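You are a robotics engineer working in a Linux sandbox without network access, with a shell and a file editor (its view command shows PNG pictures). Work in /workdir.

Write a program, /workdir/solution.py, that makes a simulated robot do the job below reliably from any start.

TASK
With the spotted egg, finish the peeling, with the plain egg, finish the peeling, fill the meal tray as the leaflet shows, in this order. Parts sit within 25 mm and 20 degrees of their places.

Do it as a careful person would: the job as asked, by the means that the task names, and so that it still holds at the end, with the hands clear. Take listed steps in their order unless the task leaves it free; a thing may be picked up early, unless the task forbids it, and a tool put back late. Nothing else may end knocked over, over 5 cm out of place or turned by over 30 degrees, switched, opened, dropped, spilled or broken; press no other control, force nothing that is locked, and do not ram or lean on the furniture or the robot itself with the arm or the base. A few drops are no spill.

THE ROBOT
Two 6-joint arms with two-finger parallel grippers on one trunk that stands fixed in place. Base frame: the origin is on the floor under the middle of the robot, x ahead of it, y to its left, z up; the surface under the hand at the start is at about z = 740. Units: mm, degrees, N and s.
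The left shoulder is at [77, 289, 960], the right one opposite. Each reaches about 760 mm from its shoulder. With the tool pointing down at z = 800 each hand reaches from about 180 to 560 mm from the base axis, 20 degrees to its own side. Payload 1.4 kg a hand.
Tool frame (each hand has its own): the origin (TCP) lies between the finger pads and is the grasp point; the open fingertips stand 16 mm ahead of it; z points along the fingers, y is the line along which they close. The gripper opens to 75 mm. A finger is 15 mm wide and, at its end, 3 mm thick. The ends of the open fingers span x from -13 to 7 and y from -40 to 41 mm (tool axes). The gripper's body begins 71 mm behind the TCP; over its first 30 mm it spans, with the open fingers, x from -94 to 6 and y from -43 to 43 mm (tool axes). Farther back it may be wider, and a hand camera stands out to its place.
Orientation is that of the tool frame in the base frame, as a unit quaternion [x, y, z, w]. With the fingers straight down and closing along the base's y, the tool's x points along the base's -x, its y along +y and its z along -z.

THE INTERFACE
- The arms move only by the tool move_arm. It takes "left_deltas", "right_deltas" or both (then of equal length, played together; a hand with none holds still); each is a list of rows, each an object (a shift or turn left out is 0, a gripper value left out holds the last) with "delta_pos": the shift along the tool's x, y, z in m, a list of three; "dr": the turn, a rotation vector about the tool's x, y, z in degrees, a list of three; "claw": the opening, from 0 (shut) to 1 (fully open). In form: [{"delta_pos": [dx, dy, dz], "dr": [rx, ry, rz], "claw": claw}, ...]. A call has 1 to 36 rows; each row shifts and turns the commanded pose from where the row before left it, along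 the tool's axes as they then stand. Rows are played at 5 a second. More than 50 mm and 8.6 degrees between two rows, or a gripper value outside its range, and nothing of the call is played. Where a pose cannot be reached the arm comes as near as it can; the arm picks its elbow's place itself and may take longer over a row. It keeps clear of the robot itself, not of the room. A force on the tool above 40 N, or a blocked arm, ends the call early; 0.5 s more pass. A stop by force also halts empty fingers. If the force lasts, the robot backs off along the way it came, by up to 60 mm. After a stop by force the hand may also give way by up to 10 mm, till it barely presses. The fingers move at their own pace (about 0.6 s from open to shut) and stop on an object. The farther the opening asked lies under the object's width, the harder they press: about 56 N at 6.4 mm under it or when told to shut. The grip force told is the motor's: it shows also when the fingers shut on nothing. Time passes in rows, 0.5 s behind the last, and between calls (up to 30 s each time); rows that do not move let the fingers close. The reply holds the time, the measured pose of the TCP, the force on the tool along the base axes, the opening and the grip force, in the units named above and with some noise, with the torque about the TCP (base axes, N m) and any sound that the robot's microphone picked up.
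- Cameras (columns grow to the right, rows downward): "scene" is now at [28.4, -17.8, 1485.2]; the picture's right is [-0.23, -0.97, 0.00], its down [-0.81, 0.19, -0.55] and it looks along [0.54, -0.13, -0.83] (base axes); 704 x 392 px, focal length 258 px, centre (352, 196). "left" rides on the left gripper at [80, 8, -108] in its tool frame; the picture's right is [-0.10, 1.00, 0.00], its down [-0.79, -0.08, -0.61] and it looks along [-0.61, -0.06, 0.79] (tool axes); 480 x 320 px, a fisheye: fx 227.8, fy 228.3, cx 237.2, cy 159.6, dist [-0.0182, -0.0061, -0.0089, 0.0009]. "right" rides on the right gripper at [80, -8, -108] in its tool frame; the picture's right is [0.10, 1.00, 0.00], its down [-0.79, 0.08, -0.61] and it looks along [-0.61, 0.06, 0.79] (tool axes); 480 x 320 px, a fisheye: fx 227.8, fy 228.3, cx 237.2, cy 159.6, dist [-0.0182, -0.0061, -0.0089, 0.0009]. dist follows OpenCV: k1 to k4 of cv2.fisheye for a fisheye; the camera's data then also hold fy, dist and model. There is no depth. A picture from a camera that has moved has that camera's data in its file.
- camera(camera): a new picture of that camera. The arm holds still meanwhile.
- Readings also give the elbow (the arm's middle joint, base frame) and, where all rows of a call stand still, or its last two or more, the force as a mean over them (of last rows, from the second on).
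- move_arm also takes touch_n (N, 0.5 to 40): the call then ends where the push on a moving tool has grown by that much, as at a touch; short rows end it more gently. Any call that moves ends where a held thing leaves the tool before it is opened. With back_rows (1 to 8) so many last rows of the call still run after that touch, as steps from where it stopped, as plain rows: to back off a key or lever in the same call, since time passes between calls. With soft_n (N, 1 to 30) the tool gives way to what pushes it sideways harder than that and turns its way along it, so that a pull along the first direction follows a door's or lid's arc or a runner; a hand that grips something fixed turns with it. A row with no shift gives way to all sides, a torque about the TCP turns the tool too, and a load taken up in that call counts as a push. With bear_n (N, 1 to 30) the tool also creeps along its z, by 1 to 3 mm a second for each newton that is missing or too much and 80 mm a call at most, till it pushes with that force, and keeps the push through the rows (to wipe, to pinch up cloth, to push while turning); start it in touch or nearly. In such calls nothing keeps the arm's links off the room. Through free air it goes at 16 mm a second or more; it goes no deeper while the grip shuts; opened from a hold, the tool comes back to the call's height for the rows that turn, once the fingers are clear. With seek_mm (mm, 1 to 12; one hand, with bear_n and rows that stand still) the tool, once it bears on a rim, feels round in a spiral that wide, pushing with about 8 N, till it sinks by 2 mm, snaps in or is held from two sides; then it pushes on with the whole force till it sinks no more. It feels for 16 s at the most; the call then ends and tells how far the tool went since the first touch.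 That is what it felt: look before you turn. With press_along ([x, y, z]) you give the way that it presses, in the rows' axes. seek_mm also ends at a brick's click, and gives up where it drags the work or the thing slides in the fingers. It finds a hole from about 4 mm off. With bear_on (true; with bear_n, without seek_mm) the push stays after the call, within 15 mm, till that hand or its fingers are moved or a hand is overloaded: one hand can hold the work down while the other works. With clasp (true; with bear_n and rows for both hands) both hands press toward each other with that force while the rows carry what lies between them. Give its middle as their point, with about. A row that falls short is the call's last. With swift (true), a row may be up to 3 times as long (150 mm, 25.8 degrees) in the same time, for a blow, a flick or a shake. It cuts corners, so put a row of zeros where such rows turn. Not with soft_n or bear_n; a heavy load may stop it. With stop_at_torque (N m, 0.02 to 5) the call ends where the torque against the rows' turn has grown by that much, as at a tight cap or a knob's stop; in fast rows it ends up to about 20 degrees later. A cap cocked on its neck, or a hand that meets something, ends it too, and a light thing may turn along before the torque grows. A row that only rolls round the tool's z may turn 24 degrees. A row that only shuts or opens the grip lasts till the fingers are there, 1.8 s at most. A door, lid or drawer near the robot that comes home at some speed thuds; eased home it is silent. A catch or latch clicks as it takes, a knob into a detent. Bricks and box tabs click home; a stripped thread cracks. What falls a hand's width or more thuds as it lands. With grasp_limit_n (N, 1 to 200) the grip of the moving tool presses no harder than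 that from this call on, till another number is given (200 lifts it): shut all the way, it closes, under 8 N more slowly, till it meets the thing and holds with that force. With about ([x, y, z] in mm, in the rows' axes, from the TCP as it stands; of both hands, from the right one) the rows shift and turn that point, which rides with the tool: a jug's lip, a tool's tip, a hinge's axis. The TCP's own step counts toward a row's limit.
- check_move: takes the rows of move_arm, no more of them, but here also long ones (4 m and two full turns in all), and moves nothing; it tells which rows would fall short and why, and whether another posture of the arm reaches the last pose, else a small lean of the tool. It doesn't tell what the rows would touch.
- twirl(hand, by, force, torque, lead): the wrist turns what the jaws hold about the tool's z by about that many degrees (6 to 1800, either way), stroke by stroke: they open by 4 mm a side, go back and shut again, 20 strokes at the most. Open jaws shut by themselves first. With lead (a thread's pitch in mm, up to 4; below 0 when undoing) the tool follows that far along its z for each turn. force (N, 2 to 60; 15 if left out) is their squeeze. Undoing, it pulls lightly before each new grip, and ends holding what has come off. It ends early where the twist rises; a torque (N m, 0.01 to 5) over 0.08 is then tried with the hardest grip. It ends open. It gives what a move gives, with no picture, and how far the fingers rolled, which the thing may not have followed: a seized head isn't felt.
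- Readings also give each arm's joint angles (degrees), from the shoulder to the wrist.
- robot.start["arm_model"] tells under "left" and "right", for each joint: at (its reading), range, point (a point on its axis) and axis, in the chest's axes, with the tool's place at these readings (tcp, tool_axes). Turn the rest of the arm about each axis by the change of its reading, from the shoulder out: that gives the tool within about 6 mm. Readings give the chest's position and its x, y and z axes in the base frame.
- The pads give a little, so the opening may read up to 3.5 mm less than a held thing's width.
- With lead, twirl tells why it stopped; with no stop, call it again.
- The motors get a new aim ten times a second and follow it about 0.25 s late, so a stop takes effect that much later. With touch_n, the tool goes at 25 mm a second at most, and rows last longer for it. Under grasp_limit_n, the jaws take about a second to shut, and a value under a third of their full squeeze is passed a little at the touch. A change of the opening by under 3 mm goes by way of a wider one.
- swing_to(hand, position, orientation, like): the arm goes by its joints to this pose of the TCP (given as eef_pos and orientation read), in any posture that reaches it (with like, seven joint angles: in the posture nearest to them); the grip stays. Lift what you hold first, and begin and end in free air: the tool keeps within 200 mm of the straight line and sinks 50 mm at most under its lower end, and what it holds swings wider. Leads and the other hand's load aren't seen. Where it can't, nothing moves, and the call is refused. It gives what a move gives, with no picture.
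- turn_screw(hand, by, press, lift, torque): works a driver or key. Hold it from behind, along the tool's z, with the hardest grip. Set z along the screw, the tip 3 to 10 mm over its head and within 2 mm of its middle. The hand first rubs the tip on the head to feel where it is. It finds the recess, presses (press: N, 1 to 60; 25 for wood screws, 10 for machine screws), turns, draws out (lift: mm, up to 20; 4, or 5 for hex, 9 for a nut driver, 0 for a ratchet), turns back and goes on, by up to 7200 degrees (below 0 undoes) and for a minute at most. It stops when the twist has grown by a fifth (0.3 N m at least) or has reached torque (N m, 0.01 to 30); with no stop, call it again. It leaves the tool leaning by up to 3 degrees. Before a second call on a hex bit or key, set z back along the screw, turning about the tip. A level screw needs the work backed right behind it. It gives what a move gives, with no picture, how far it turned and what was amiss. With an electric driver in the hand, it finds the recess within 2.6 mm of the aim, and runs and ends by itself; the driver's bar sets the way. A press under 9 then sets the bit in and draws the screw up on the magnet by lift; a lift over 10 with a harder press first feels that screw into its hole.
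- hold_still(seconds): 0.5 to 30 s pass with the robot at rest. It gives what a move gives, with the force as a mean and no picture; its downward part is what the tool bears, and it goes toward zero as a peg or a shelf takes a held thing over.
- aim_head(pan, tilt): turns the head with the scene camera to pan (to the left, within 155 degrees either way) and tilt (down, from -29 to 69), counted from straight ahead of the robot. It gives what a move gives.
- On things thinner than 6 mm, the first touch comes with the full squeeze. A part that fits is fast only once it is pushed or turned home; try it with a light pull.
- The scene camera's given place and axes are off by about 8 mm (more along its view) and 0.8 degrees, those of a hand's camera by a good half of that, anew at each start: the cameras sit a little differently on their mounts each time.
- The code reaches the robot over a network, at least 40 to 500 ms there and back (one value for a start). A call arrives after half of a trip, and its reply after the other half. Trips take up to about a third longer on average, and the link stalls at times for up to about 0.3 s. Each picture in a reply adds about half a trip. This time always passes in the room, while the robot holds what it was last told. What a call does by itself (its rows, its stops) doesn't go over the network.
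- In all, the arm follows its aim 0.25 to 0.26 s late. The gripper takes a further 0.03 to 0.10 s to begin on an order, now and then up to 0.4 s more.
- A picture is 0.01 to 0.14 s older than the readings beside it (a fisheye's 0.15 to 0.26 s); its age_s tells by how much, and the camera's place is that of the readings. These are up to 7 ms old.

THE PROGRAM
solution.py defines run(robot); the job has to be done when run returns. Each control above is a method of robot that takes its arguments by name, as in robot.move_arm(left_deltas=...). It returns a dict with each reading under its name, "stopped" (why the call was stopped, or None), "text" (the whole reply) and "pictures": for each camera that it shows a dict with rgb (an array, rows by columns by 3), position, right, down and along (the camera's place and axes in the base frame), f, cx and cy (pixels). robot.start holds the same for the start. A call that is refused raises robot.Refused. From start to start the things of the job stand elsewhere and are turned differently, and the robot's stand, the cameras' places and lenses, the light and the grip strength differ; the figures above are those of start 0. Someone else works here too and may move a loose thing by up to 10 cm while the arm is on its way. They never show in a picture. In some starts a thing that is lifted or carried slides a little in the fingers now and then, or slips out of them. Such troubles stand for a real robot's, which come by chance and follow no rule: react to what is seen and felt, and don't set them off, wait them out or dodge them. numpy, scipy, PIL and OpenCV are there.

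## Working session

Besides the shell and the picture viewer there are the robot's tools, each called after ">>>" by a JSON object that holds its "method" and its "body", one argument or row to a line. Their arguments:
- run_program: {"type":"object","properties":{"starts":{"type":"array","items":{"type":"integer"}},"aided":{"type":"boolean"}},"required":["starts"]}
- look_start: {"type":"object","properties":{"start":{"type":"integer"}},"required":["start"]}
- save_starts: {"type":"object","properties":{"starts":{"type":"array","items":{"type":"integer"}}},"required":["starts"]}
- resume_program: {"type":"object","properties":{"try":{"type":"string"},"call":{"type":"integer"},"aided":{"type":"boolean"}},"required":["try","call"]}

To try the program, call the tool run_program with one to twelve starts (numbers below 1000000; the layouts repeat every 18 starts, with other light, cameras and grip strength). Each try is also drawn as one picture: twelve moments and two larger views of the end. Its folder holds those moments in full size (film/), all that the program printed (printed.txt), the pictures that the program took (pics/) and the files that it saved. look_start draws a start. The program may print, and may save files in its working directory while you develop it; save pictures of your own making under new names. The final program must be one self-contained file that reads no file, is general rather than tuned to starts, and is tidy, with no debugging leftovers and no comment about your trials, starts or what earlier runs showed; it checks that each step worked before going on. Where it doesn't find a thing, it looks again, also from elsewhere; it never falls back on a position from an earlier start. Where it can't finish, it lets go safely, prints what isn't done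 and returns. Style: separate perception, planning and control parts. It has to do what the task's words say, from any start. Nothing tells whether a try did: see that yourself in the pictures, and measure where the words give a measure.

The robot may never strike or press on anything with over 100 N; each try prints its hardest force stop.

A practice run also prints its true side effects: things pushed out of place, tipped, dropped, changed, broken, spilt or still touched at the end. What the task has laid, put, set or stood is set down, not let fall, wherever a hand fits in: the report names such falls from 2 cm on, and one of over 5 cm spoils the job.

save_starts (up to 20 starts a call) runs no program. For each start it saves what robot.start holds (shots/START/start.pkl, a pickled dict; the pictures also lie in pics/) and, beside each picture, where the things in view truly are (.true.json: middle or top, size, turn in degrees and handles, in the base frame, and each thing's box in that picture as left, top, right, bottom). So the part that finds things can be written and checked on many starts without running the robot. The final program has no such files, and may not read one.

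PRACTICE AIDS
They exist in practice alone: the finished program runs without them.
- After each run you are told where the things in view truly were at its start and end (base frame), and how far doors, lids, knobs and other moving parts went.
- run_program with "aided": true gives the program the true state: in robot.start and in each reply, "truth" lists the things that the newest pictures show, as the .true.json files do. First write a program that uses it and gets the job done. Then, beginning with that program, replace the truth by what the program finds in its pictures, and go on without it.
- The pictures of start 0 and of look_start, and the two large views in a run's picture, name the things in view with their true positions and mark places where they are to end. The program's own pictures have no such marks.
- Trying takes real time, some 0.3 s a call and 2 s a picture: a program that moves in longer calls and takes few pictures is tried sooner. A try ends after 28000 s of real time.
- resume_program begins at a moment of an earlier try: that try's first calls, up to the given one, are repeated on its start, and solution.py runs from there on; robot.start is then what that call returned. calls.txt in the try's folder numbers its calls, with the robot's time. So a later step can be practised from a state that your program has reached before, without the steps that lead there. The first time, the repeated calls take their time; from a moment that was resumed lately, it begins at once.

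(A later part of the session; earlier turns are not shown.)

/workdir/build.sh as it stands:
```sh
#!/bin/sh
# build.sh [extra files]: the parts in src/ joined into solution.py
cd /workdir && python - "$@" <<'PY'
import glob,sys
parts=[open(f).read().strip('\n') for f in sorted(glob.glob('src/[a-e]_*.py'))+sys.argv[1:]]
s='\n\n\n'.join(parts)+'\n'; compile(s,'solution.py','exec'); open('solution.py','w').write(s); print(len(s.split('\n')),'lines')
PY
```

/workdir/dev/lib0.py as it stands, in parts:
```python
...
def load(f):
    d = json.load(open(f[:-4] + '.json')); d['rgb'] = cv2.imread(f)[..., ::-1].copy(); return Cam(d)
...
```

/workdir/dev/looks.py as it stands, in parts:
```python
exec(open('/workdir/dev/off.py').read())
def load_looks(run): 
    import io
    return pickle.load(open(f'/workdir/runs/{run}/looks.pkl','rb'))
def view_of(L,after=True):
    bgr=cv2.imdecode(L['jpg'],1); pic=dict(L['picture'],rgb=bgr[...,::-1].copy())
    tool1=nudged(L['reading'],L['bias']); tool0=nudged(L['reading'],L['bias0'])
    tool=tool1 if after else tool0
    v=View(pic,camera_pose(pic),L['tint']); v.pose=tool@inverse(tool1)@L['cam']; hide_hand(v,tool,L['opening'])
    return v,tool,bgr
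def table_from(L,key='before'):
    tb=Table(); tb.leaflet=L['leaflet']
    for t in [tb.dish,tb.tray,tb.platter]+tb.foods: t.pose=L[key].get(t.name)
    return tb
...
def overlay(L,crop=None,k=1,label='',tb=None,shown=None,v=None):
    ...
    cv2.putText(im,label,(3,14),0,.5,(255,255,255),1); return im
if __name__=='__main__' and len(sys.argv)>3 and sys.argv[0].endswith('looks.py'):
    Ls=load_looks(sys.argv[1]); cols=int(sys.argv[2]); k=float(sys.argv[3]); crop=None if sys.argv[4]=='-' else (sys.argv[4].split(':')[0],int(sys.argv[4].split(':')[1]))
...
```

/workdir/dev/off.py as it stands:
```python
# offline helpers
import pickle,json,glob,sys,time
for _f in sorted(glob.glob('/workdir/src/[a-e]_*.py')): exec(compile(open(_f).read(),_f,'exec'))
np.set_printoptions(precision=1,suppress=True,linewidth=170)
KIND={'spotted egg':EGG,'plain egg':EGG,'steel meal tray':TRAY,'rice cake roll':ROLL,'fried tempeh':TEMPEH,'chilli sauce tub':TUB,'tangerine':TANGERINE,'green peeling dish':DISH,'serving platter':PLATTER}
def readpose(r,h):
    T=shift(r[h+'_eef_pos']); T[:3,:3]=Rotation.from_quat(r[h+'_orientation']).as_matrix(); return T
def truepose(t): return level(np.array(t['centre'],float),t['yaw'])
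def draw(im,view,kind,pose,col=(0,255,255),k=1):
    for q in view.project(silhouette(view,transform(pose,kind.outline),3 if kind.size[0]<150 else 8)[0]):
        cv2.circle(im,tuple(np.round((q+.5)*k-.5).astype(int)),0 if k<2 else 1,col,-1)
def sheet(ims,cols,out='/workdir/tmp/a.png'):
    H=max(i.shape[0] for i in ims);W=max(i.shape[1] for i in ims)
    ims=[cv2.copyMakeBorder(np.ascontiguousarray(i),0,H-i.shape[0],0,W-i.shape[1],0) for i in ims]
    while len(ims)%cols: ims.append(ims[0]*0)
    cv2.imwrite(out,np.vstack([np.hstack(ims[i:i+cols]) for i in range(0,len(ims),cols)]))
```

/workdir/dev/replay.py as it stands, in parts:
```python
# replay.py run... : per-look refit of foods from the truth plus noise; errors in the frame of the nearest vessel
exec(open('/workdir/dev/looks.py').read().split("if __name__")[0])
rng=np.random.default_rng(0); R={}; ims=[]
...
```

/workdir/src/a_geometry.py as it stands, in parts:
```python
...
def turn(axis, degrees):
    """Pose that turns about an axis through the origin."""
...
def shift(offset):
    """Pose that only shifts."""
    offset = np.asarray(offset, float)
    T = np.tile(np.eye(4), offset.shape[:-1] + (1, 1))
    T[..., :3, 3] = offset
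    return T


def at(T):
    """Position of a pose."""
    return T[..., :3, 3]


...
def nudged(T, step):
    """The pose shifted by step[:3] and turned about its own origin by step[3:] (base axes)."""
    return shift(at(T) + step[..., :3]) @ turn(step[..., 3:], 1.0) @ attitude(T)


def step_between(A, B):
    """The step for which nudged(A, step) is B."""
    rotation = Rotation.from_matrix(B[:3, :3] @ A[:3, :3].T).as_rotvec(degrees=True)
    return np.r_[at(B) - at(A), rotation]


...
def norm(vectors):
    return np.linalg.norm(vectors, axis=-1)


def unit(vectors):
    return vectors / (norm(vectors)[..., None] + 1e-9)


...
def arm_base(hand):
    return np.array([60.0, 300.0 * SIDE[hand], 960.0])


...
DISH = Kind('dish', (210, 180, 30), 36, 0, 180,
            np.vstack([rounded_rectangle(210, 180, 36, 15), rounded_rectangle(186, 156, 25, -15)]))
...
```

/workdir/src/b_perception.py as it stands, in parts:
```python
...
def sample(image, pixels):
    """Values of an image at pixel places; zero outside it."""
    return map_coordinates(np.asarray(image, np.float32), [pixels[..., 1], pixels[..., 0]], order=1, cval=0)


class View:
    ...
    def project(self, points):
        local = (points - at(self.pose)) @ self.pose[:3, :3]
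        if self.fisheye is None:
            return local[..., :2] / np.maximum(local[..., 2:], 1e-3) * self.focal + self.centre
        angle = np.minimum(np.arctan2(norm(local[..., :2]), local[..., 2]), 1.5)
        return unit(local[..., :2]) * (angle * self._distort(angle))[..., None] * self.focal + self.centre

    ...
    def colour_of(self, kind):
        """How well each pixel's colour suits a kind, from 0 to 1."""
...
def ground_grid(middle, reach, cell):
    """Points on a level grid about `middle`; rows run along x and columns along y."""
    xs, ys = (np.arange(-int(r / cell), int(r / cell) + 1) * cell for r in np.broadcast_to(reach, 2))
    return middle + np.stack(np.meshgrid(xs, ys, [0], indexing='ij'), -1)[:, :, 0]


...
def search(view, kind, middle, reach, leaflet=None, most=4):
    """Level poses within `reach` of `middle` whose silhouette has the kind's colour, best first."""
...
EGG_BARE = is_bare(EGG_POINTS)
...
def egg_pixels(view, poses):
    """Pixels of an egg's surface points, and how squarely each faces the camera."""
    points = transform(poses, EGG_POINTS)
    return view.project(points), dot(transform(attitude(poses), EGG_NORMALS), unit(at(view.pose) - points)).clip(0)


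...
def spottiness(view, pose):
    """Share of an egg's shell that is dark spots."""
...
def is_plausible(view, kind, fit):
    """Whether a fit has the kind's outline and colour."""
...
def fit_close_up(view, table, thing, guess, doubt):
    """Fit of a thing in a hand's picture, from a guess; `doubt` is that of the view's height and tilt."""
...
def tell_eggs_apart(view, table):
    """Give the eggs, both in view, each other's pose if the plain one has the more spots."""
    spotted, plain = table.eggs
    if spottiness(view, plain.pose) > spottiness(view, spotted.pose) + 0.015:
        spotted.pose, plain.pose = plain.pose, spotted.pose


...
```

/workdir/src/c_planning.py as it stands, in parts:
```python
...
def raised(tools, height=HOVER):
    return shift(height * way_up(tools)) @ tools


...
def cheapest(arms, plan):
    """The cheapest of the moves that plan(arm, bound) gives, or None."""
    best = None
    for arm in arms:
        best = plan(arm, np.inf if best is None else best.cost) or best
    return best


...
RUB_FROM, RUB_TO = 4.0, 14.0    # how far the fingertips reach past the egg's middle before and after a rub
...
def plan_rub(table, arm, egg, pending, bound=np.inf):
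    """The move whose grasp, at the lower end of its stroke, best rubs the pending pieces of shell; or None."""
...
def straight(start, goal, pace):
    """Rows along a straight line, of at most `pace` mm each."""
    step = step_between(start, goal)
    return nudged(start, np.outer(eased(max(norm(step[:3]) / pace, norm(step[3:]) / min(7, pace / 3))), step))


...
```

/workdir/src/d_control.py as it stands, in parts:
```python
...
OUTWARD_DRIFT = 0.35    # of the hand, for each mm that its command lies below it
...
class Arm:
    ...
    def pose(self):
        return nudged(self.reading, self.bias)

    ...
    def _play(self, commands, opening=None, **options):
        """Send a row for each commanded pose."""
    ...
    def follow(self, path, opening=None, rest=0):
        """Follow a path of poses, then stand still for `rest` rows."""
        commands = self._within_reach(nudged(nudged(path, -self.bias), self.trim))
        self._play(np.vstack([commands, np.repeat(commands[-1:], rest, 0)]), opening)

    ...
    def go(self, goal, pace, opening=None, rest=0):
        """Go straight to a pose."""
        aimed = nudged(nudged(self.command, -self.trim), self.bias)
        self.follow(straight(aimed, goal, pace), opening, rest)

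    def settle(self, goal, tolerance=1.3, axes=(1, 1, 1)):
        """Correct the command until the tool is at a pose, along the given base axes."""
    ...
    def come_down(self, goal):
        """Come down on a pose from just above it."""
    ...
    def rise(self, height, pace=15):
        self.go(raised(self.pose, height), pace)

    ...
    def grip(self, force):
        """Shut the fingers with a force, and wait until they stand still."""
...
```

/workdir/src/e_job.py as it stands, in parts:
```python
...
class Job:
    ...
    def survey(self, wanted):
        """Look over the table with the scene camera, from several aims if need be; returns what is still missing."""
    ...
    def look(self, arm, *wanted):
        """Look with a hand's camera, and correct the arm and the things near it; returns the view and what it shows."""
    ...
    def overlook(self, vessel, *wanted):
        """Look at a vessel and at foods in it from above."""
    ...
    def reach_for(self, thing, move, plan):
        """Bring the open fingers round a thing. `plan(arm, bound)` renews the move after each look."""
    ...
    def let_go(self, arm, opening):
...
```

View /workdir/tmp/a.png

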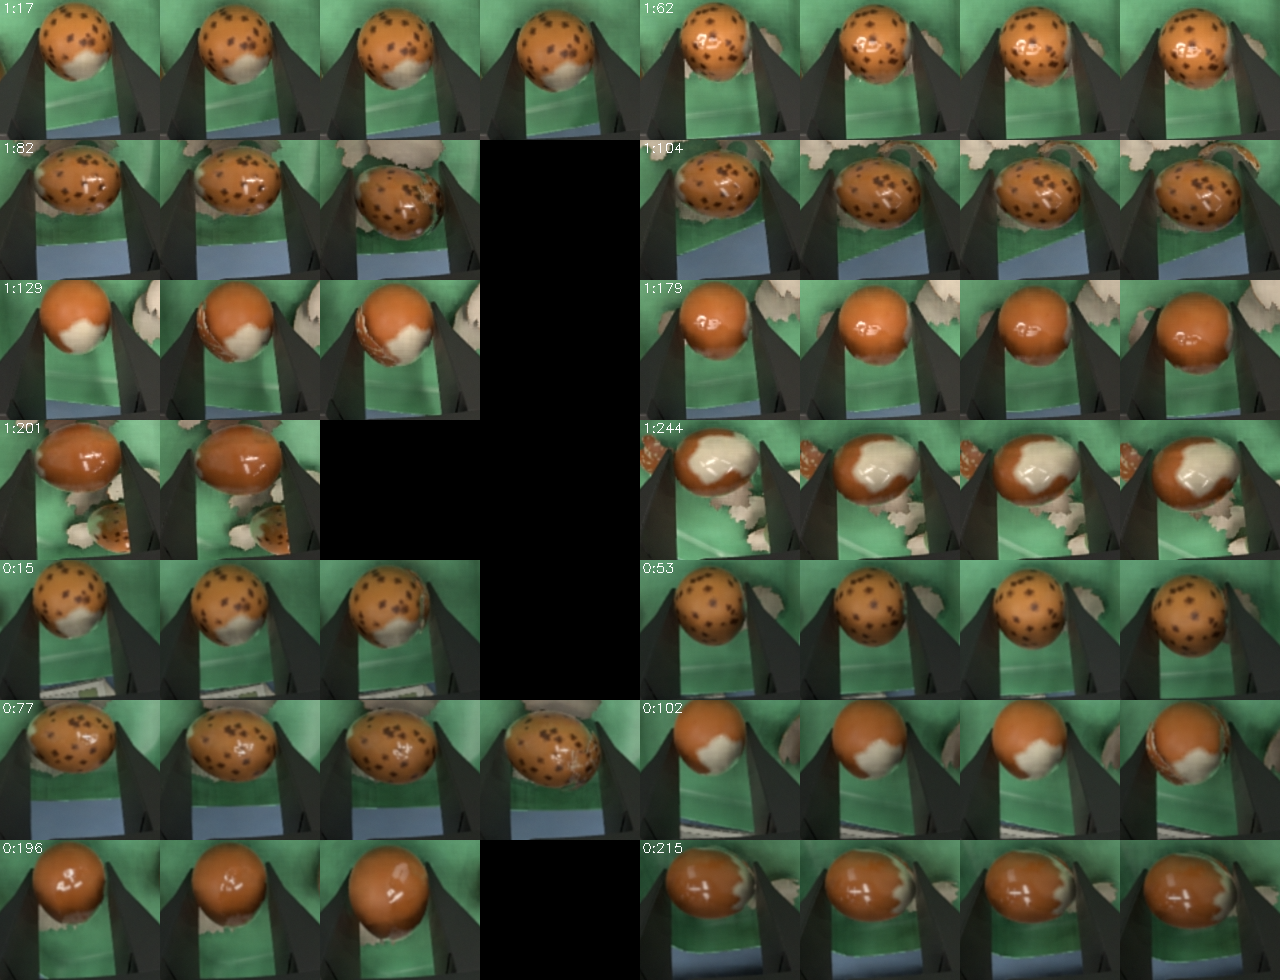

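```bash
cd /workdir && cat > dev/dish.py <<'EOF'
# dish.py cols run...: the looks that follow each rub, as dish crops
exec(open('/workdir/dev/looks.py').read().split("if __name__")[0])
import re
ims=[]
for run in sys.argv[3:]:
    Ls=load_looks(run); T=open(f'/workdir/runs/{run}/trace.txt').read().split('\n'); last=None
    for l in T:
        m=re.search(r'look#(\d+)',l)
        if m: last=int(m[1])
        if re.search(sys.argv[2],l):
            L=Ls[last]; v,tool,bgr=view_of(L); tb=table_from(L,'after')
            g=ground_grid(at(tb.dish.pose)-5*Z,(100,115),.72)[::-1,::-1]; p=v.project(g).astype(np.float32)
            im=cv2.remap(bgr,p[...,0],p[...,1],cv2.INTER_CUBIC); cv2.putText(im,'%s:%d %s'%(run.split('t')[-1],last,l.split(' ',3)[-1][:22]),(2,12),0,.45,(255,255,255),1); ims.append(im)
sheet(ims,int(sys.argv[1]))
EOF
python dev/dish.py 4 "loose" 017_start0 017_start6 017_start5 017_start1
```

```text
(no output)
```

View /workdir/tmp/a.png

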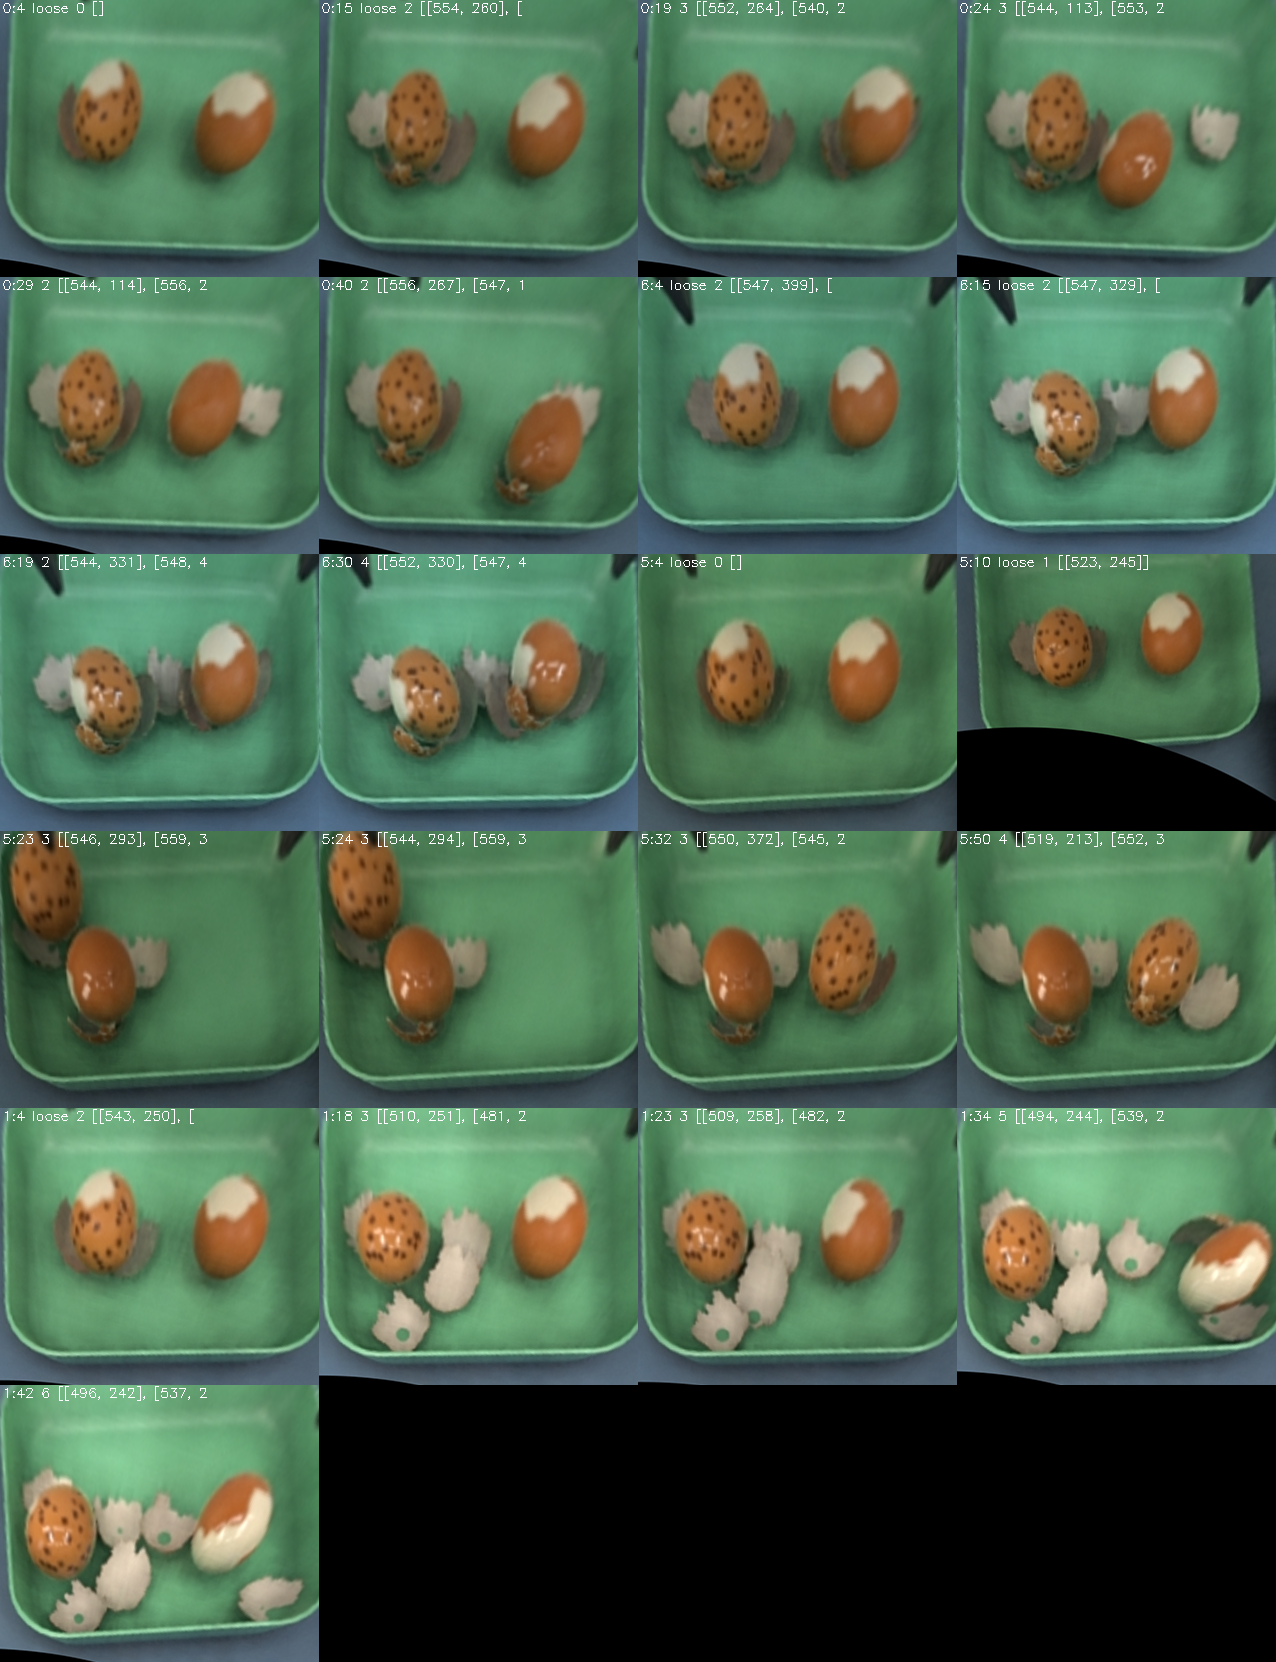

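```bash
cd /workdir && cat > dev/x1.py <<'EOF'
_SHOTS = []
def _shot(arm, label):
    arm._play([arm.command])
    p = arm.robot.camera(camera=arm.hand)['pictures'][arm.hand]
    _SHOTS.append((label, p['rgb'][90:230, 160:320].copy())); _pickle.dump(_SHOTS, open('shots.pkl', 'wb'))
def _rubx(self, egg, due, force, frm, stroke, step=4):
    plan = lambda arm, bound: plan_rub(self.table, arm, egg, due, bound)
    move = self.reach_for(egg, cheapest(self.arms, plan), plan); arm, grasp = move.arm, move.grasp
    top = raised(grasp.tool, RUB_TO - frm)
    arm.come_down(top); arm.settle(top, 1.5); arm.grip(force)
    start, trim = arm.pose, arm.trim; over = RUB_TO - (at(start)[2] - at(grasp.tool)[2])
    inward = unit((arm_base(arm.hand) - at(start)) * [1, 1, 0]); gone = asked = 0.0
    _shot(arm, 'F%g ov%.0f %.1f' % (force, over, arm.opening))
    try:
        while gone < stroke and asked - gone < 45:
            asked += step + 3 * (asked == 0)
            arm.go(shift(OUTWARD_DRIFT * (asked - gone - 3) * inward - asked * Z) @ start, 6)
            gone = at(start)[2] - at(arm.pose)[2]
            _shot(arm, '%.1f/%.0f %.1f f%.0f' % (gone, asked, arm.opening, arm.reply['left_grasp_force']))
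        arm.follow(straight(nudged(nudged(arm.command, -trim), arm.bias), arm.pose, 12))
    except Setback as e: _shot(arm, 'STOP')
    self.let_go(arm, grasp.width + 14); self.look(arm, egg); _shot(arm, 'after')
def _work(self):
    table = self.table
    v = {449: 0, 435: 1, 398: 2, 546: 3}[round(next(t for t in self.robot.start['truth'] if 'tray' in t['name'])['centre'][0])]
    self.survey([table.dish, table.tray, table.platter, *table.foods])
    view, _ = self.overlook(table.dish, *table.eggs); tell_eggs_apart(view, table)
    s, p = table.eggs
    if v == 0:
        for _ in range(4): _rubx(self, s, [0, 1], 4, 5, 3, 3)
        plan = lambda arm, bound: plan_rub(self.table, arm, p, [0, 1], bound)
        move = self.reach_for(p, cheapest(self.arms, plan), plan); arm = move.arm; top = raised(move.grasp.tool, 5)
        arm.come_down(top); arm.grip(25); _shot(arm, 'drag'); T = shift(-12 * Z - 3 * X) @ arm.pose; arm.go(T, 6)
        for d in (15, -15, 15, -15, 0): arm.go(shift(d * X) @ T, 8); _shot(arm, 'x%.0f z%.0f' % (at(arm.pose)[0], at(arm.pose)[2]))
        arm.rise(50); arm.go(shift(-40 * X) @ arm.pose, 15); _shot(arm, 'lifted'); arm.go(shift(-35 * X) @ top, 10); self.let_go(arm, 60); self.look(arm, p); _shot(arm, 'after')
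    else:
        f, frm = {1: (1, 2), 2: (2, -5), 3: (4, -5)}[v]
        _rubx(self, s, [0, 1], f, frm, 17 - frm); _rubx(self, p, [3], f, frm, 14 - frm)
        _rubx(self, p, [0, 1], f, frm, 17 - frm); _rubx(self, s, [3], f, frm, 14 - frm)
Job.work = _work
EOF
cat > dev/shots.py <<'EOF'
exec(open('/workdir/dev/off.py').read())
ims=[]
for run in sys.argv[2:]:
    for c,im in pickle.load(open(f'/workdir/runs/{run}/shots.pkl','rb')):
        im=im[...,::-1].copy(); cv2.putText(im,c,(2,134),0,.45,(255,255,255),1); ims.append(im)
sheet(ims,int(sys.argv[1]))
EOF
./build.sh dev/trace.py dev/x1.py
```

```text
2011 lines
```

>>> {"method": "run_program", "body": {
  "starts": [0,1,5,6],
  "aided": true
}}

```text
start 0: the program ran to its end; ended at 172 s after 178 calls; force stops 0; side effects: none; picture: runs/018_start0/film.png
truly, at the start (base frame, mm): spotted egg middle [540.0, 220.0, 765.0], turned -16.0 degrees; plain egg middle [535.0, 138.0, 765.0], turned 9.0 degrees; steel meal tray middle [449.0, -105.0, 753.0], turned 2.0 degrees; rice cake roll middle [680.0, -426.0, 762.0], turned -93.0 degrees; rice cake roll middle [612.0, -422.0, 762.0], turned -93.0 degrees; fried tempeh middle [542.0, -378.0, 753.0], turned -88.0 degrees; chilli sauce tub middle [338.0, -320.0, 754.0], turned 16.0 degrees; tangerine middle [468.0, -394.0, 767.0], turned -93.0 degrees; green peeling dish middle [540.0, 180.0, 755.0], turned -90.0 degrees; serving platter middle [575.0, -420.0, 747.0], turned -93.0 degrees
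truly, at the end (base frame, mm): spotted egg middle [542.0, 218.0, 765.0], turned -8.0 degrees; plain egg middle [497.0, 132.0, 765.0], turned 9.0 degrees; steel meal tray middle [449.0, -105.0, 753.0], turned 2.0 degrees; rice cake roll middle [680.0, -426.0, 762.0], turned -93.0 degrees; rice cake roll middle [612.0, -422.0, 762.0], turned -93.0 degrees; fried tempeh middle [542.0, -378.0, 753.0], turned -88.0 degrees; chilli sauce tub middle [338.0, -320.0, 754.0], turned 16.0 degrees; tangerine middle [468.0, -394.0, 767.0], turned -93.0 degrees; green peeling dish middle [540.0, 180.0, 755.0], turned -90.0 degrees; leaflet middle [803.0, 14.0, 873.0], turned -82.0 degrees; serving platter middle [575.0, -420.0, 747.0], turned -93.0 degrees

start 1: the program ran to its end; ended at 221 s after 164 calls; force stops 0; side effects: shell lunch a is still touched; picture: runs/018_start1/film.png
truly, at the start (base frame, mm): spotted egg middle [540.0, 270.0, 765.0], turned -16.0 degrees; plain egg middle [535.0, 188.0, 765.0], turned 9.0 degrees; steel meal tray middle [435.0, -86.0, 753.0], turned -4.0 degrees; rice cake roll middle [569.0, -483.0, 758.0], turned 22.0 degrees; rice cake roll middle [672.0, -114.0, 758.0], turned 29.0 degrees; fried tempeh middle [586.0, -329.0, 753.0], turned -96.0 degrees; chilli sauce tub middle [525.0, -377.0, 758.0], turned -90.0 degrees; tangerine middle [457.0, -305.0, 767.0], turned -90.0 degrees; green peeling dish middle [540.0, 230.0, 755.0], turned -90.0 degrees; serving platter middle [565.0, -325.0, 747.0], turned -90.0 degrees
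truly, at the end (base frame, mm): spotted egg middle [547.0, 261.0, 765.0], turned -7.0 degrees; plain egg middle [532.0, 184.0, 765.0], turned 7.0 degrees; steel meal tray middle [435.0, -86.0, 753.0], turned -4.0 degrees; rice cake roll middle [569.0, -483.0, 758.0], turned 22.0 degrees; rice cake roll middle [672.0, -114.0, 758.0], turned 29.0 degrees; fried tempeh middle [586.0, -329.0, 753.0], turned -96.0 degrees; chilli sauce tub middle [525.0, -377.0, 758.0], turned -90.0 degrees; tangerine middle [457.0, -305.0, 767.0], turned -90.0 degrees; green peeling dish middle [541.0, 232.0, 755.0], turned -90.0 degrees; serving platter middle [565.0, -325.0, 747.0], turned -90.0 degrees

start 5: the program ran to its end; ended at 99 s after 102 calls; force stops 0; side effects: none; picture: runs/018_start5/film.png
truly, at the start (base frame, mm): spotted egg middle [540.0, 320.0, 765.0], turned -16.0 degrees; plain egg middle [535.0, 238.0, 765.0], turned 9.0 degrees; steel meal tray middle [398.0, 7.0, 753.0], turned -82.0 degrees; rice cake roll middle [670.0, -275.0, 762.0], turned -90.0 degrees; rice cake roll middle [602.0, -275.0, 762.0], turned -90.0 degrees; fried tempeh middle [377.0, -289.0, 749.0], turned -62.0 degrees; chilli sauce tub middle [512.0, -445.0, 754.0], turned 12.0 degrees; tangerine middle [457.0, -255.0, 767.0], turned -90.0 degrees; green peeling dish middle [540.0, 280.0, 755.0], turned -90.0 degrees; serving platter middle [565.0, -275.0, 747.0], turned -90.0 degrees
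truly, at the end (base frame, mm): spotted egg middle [540.0, 320.0, 765.0], turned -20.0 degrees; plain egg middle [533.0, 240.0, 766.0], turned -1.0 degrees; steel meal tray middle [398.0, 7.0, 753.0], turned -82.0 degrees; rice cake roll middle [670.0, -275.0, 762.0], turned -90.0 degrees; rice cake roll middle [602.0, -275.0, 762.0], turned -90.0 degrees; fried tempeh middle [377.0, -289.0, 749.0], turned -62.0 degrees; chilli sauce tub middle [512.0, -445.0, 754.0], turned 12.0 degrees; tangerine middle [457.0, -255.0, 767.0], turned -90.0 degrees; green peeling dish middle [536.0, 277.0, 755.0], turned -90.0 degrees; leaflet middle [835.0, -34.0, 873.0], turned -90.0 degrees; serving platter middle [565.0, -275.0, 747.0], turned -90.0 degrees
 run
    Job(robot).work()
    ~~~~~~~~~~~~~~~^^
  File "solution.py", line 2009, in _work
    _rubx(self, p, [0, 1], f, frm, 17 - frm); _rubx(self, s, [3], f, frm, 14 - frm)
    ~~~~~^^^^^^^^^^^^^^^^^^^^^^^^^^^^^^^^^^^
  File "solution.py", line 1978, in _rubx
    move = self.reach_for(egg, cheapest(self.arms, plan), plan); arm, grasp = move.arm, move.grasp
  File "solution.py", line 1727, in reach_for
    raise Setback(f'the {thing.name} has moved')
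<run_path>.Setback: the plain egg has moved

start 6: the program ran to its end; ended at 130 s after 101 calls; force stops 0; side effects: none; picture: runs/018_start6/film.png
truly, at the start (base frame, mm): spotted egg middle [540.0, 370.0, 765.0], turned -16.0 degrees; plain egg middle [535.0, 288.0, 765.0], turned 9.0 degrees; steel meal tray middle [546.0, 57.0, 753.0], turned 16.0 degrees; rice cake roll middle [697.0, -243.0, 762.0], turned 86.0 degrees; rice cake roll middle [323.0, -267.0, 758.0], turned 111.0 degrees; fried tempeh middle [541.0, -186.0, 753.0], turned -86.0 degrees; chilli sauce tub middle [585.0, -303.0, 758.0], turned 37.0 degrees; tangerine middle [467.0, -204.0, 767.0], turned -91.0 degrees; green peeling dish middle [540.0, 330.0, 755.0], turned -90.0 degrees; serving platter middle [575.0, -227.0, 747.0], turned -91.0 degrees
truly, at the end (base frame, mm): spotted egg middle [541.0, 370.0, 765.0], turned -14.0 degrees; plain egg middle [542.0, 253.0, 766.0], turned 15.0 degrees; steel meal tray middle [546.0, 57.0, 753.0], turned 16.0 degrees; rice cake roll middle [697.0, -243.0, 762.0], turned 86.0 degrees; rice cake roll middle [323.0, -267.0, 758.0], turned 111.0 degrees; fried tempeh middle [541.0, -186.0, 753.0], turned -86.0 degrees; chilli sauce tub middle [585.0, -303.0, 758.0], turned 37.0 degrees; tangerine middle [467.0, -204.0, 767.0], turned -91.0 degrees; green peeling dish middle [540.0, 330.0, 755.0], turned -90.0 degrees; leaflet middle [870.0, 48.0, 873.0], turned -91.0 degrees
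un
    Job(robot).work()
    ~~~~~~~~~~~~~~~^^
  File "solution.py", line 2009, in _work
    _rubx(self, p, [0, 1], f, frm, 17 - frm); _rubx(self, s, [3], f, frm, 14 - frm)
    ~~~~~^^^^^^^^^^^^^^^^^^^^^^^^^^^^^^^^^^^
  File "solution.py", line 1978, in _rubx
    move = self.reach_for(egg, cheapest(self.arms, plan), plan); arm, grasp = move.arm, move.grasp
  File "solution.py", line 1714, in reach_for
    arm = move.arm
          ^^^^^^^^
AttributeError: 'NoneType' object has no attribute 'arm'
```

```bash
cd /workdir && python dev/shots.py 9 018_start0 018_start1 && cp tmp/a.png tmp/b.png && python dev/shots.py 9 018_start5 018_start6
```

```text
(no output)
```

View /workdir/tmp/b.png

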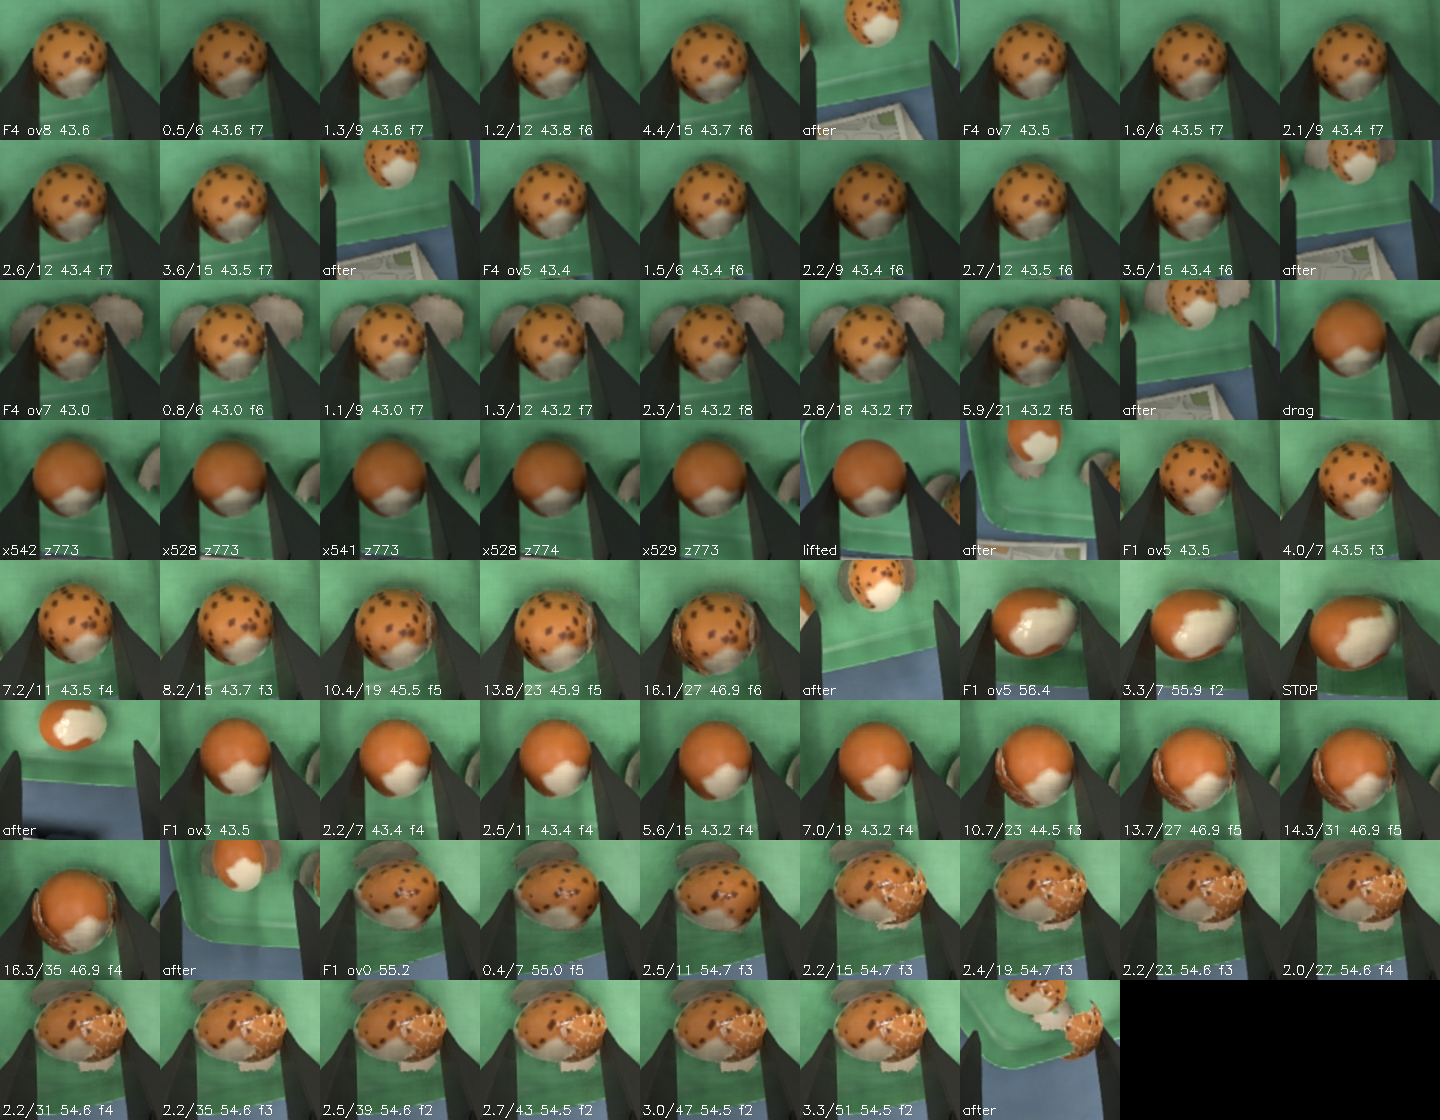

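View /workdir/tmp/a.png

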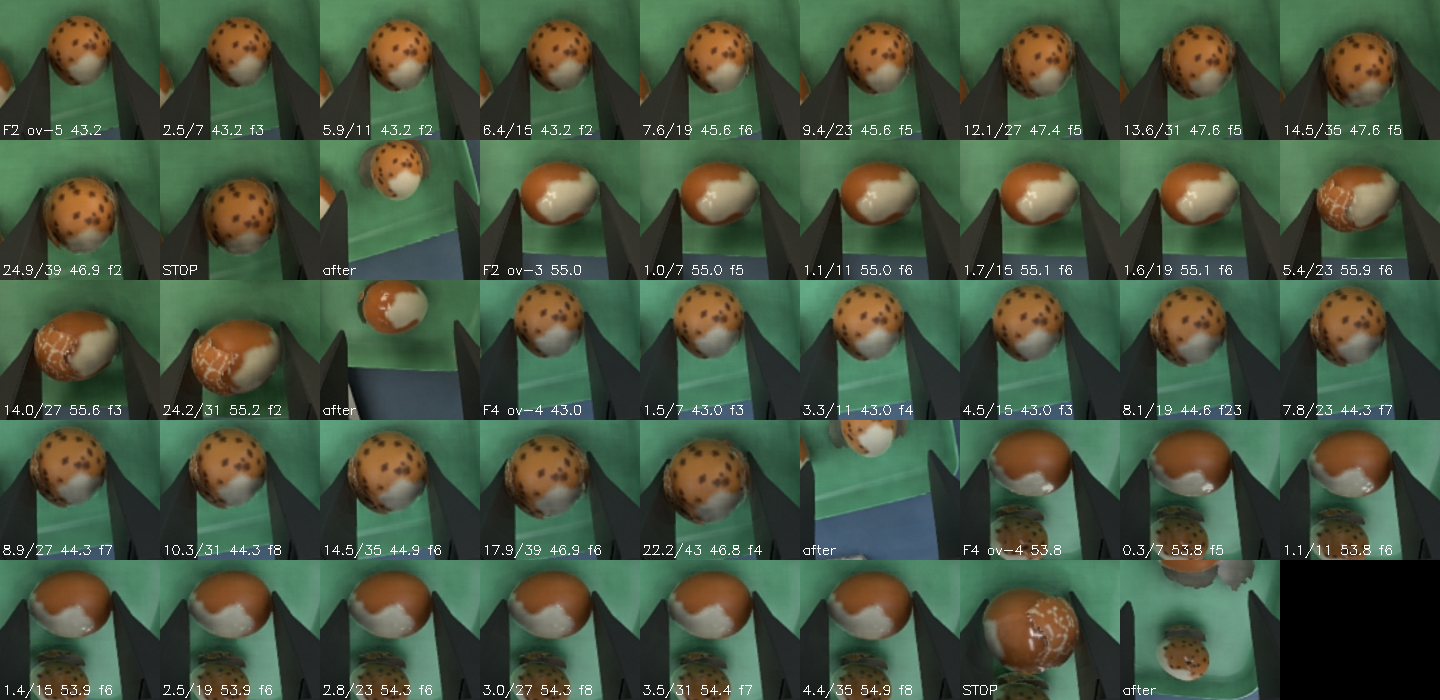

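```bash
cd /workdir && cat > tmp/t.py <<'EOF'
exec(open('/workdir/dev/looks.py').read().split("if __name__")[0])
def spots2(view,pose):
    red=np.log(cv2.GaussianBlur(view.rgb[...,0].astype(np.float32),(0,0),.6)+6)
    size=int(9*view.focal[0]/norm(at(pose)-at(view.pose)))//2*2+1
    usual=cv2.medianBlur(view.rgb[...,0].copy(),size+4)
    dips=np.minimum(np.log(usual+6.)-red,cv2.morphologyEx(red,cv2.MORPH_BLACKHAT,cv2.getStructuringElement(cv2.MORPH_ELLIPSE,(size,size))))
    pixels,facing=egg_pixels(view,pose@turn(X,np.array([-6,-3,0,3,6])))
    shell=(facing*sample(view.seen,pixels)>.6)&~EGG_BARE&(sample(view.orange,pixels)>.5)
    return np.sum(sample(dips,pixels)[shell]>.2)/max(shell.sum(),1),shell.sum()
R={'spotted egg':[],'plain egg':[]}
for run in ['016_start5','016_start0','017_start0','017_start1','017_start5','017_start6']:
    for i,L in enumerate(load_looks(run)):
        if not L['truth']: continue
        es=[n for n in R if n in L['shown']]
        if not es: continue
        v,tool,_=view_of(L)
        for n in es:
            P=L['after'][n]; c=[t for t in L['truth'] if 'egg' in t['name'] and norm(at(P)-t['centre'])<14]
            if c: R[c[0]['name']].append((spottiness(v,P),*spots2(v,P),norm(at(P)-at(v.pose))))
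np.set_printoptions(precision=3)
for n,r in R.items():
    r=np.array(r); q=[0,2,5,10,50,90,95,98,100]; print(n,len(r),'\n old',np.percentile(r[:,0],q),'\n new',np.percentile(r[:,1],q)); s=r[r[:,2]>110]; print(' n>110',len(s),np.percentile(s[:,1],q))
EOF
python tmp/t.py; grep -n -E "look#(9|1[0-4]) |SETB" runs/017_start5/trace.txt | cut -c1-200 | head
```

```text
spotted egg 255 
 old [0.016 0.033 0.042 0.046 0.081 0.114 0.125 0.154 0.193] 
 new [0.    0.019 0.027 0.035 0.074 0.108 0.113 0.131 0.203]
 n>110 225 [0.    0.02  0.027 0.037 0.074 0.108 0.112 0.129 0.203]
plain egg 278 
 old [0.    0.    0.    0.    0.    0.011 0.03  0.056 0.118] 
 new [0.    0.    0.    0.    0.    0.    0.005 0.024 0.052]
 n>110 189 [0.    0.    0.    0.    0.    0.    0.008 0.024 0.042]
31: 54 t78 look#9 l[525, 333, 823](r466 c-9 l0 t-4) bias [-3.4 -0.6  1.1] dish(2,2,0;3) spot(0,-0,0;-7)~34 plai(4,2,0;6)~-24 cpu0.6
32: 54 t78 SETBACK no way to grip the spotted egg
36: 59 t85 look#10 l[477, 284, 868](r417 c0 l26 t1) bias [-11.6   1.1   0.1] dish(-80,1,0;-87) spot(-52,4,0;123)~-41 MISSING plain egg cpu1.7
39: 61 t94 look#11 l[455, 316, 828](r395 c-62 l-1 t19) bias [-8.4  1.1  0.1] spot(9,-77,0;18)~-100 plai(-11,94,0;85)~75 cpu1.7
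40: 63 t106 look#12 l[526, 241, 830](r470 c95 l28 t-10) bias [-3.7  1.1  0.1] spot(14,-83,0;19)~-99 plai(-5,82,0;132)~76 cpu0.7
41: 66 t112 look#13 l[543, 233, 804](r487 c98 l23 t0) bias [-0.2  1.1  0.1] spot(11,-80,0;16)~-99 plai(-10,90,0;135)~17 cpu0.7
44: 75 t126 look#14 l[435, 297, 814](r375 c85 l-33 t-14) bias [-2.4 -0.3  0.4] dish(-3,10,0;3) held spot(-92,-22,48;1)~-45 [ 1.2 -0.2 -2.9 -0.9  3.2  1.7] cpu0.5
135:249 t351 SETBACK the left arm stopped: stopped in row 2 (left hand): the held thing left the tool; the commanded pose is now the measured one
```

```bash
cd /workdir && cat > tmp/t.py <<'EOF'
exec(open('/workdir/dev/looks.py').read().split("if __name__")[0])
L=load_looks('017_start5')[10]; v,tool,_=view_of(L,False); tb=table_from(L); th=tb.dish
f=fit_close_up(v,tb,th,th.pose,(4,2)); print(f.agreeing,f.visible,step_between(th.pose,f.pose),is_plausible(v,DISH,f))
for s,p in search(v,DISH,at(th.pose),130,tb.leaflet,2):
    f=fit_close_up(v,tb,th,p,(4,2)); print(s,step_between(th.pose,p),f.agreeing,f.visible,step_between(th.pose,f.pose))
sheet([overlay(L,None,1,'',tb,[],v),cv2.cvtColor((v.colour_of(DISH)*200*v.seen+40*v.seen).astype(np.uint8),cv2.COLOR_GRAY2BGR)],2)
EOF
python tmp/t.py; sed -n 32,38p runs/017_start5/trace.txt | cut -c1-150;  sed -n 56,60p runs/017_start5/calls.txt | cut -c1-200
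```

```text
0.11702127659574468 0.9306930693069307 [-8.1  9.3 -0.9  0.4  0.1  1.8] False
0.4292283356189728 [-80.   -5.    0.   -0.   -0.  -93.8] 0.8852459016393442 0.6524064171122995 [-83.5  -3.8   8.6  -0.5   2.1  89.9]
 54 t78 SETBACK no way to grip the spotted egg
 57 t83 let go 75.0
 57 t83 plan cpu0.0 None
 57 t83 RUB spotted egg [2] None up [-0.3 -3.5 -9.4]
 59 t85 look#10 l[477, 284, 868](r417 c0 l26 t1) bias [-11.6   1.1   0.1] dish(-80,1,0;-87) spot(-52,4,0;123)~-41 MISSING plain egg cpu1.7
 59 t85 loose 1 [[523, 245]]
 59 t85 plan cpu3.1 6.8 l[473, 324, 774](r413 c-64 l-1 t20) -> l[423, 317, 774](r363 c-1 l4 t-18) gap9
56 82.4 s move_arm
57 83.3 s move_arm
58 85.2 s move_arm
59 85.2 s camera
60 93.6 s move_arm
```

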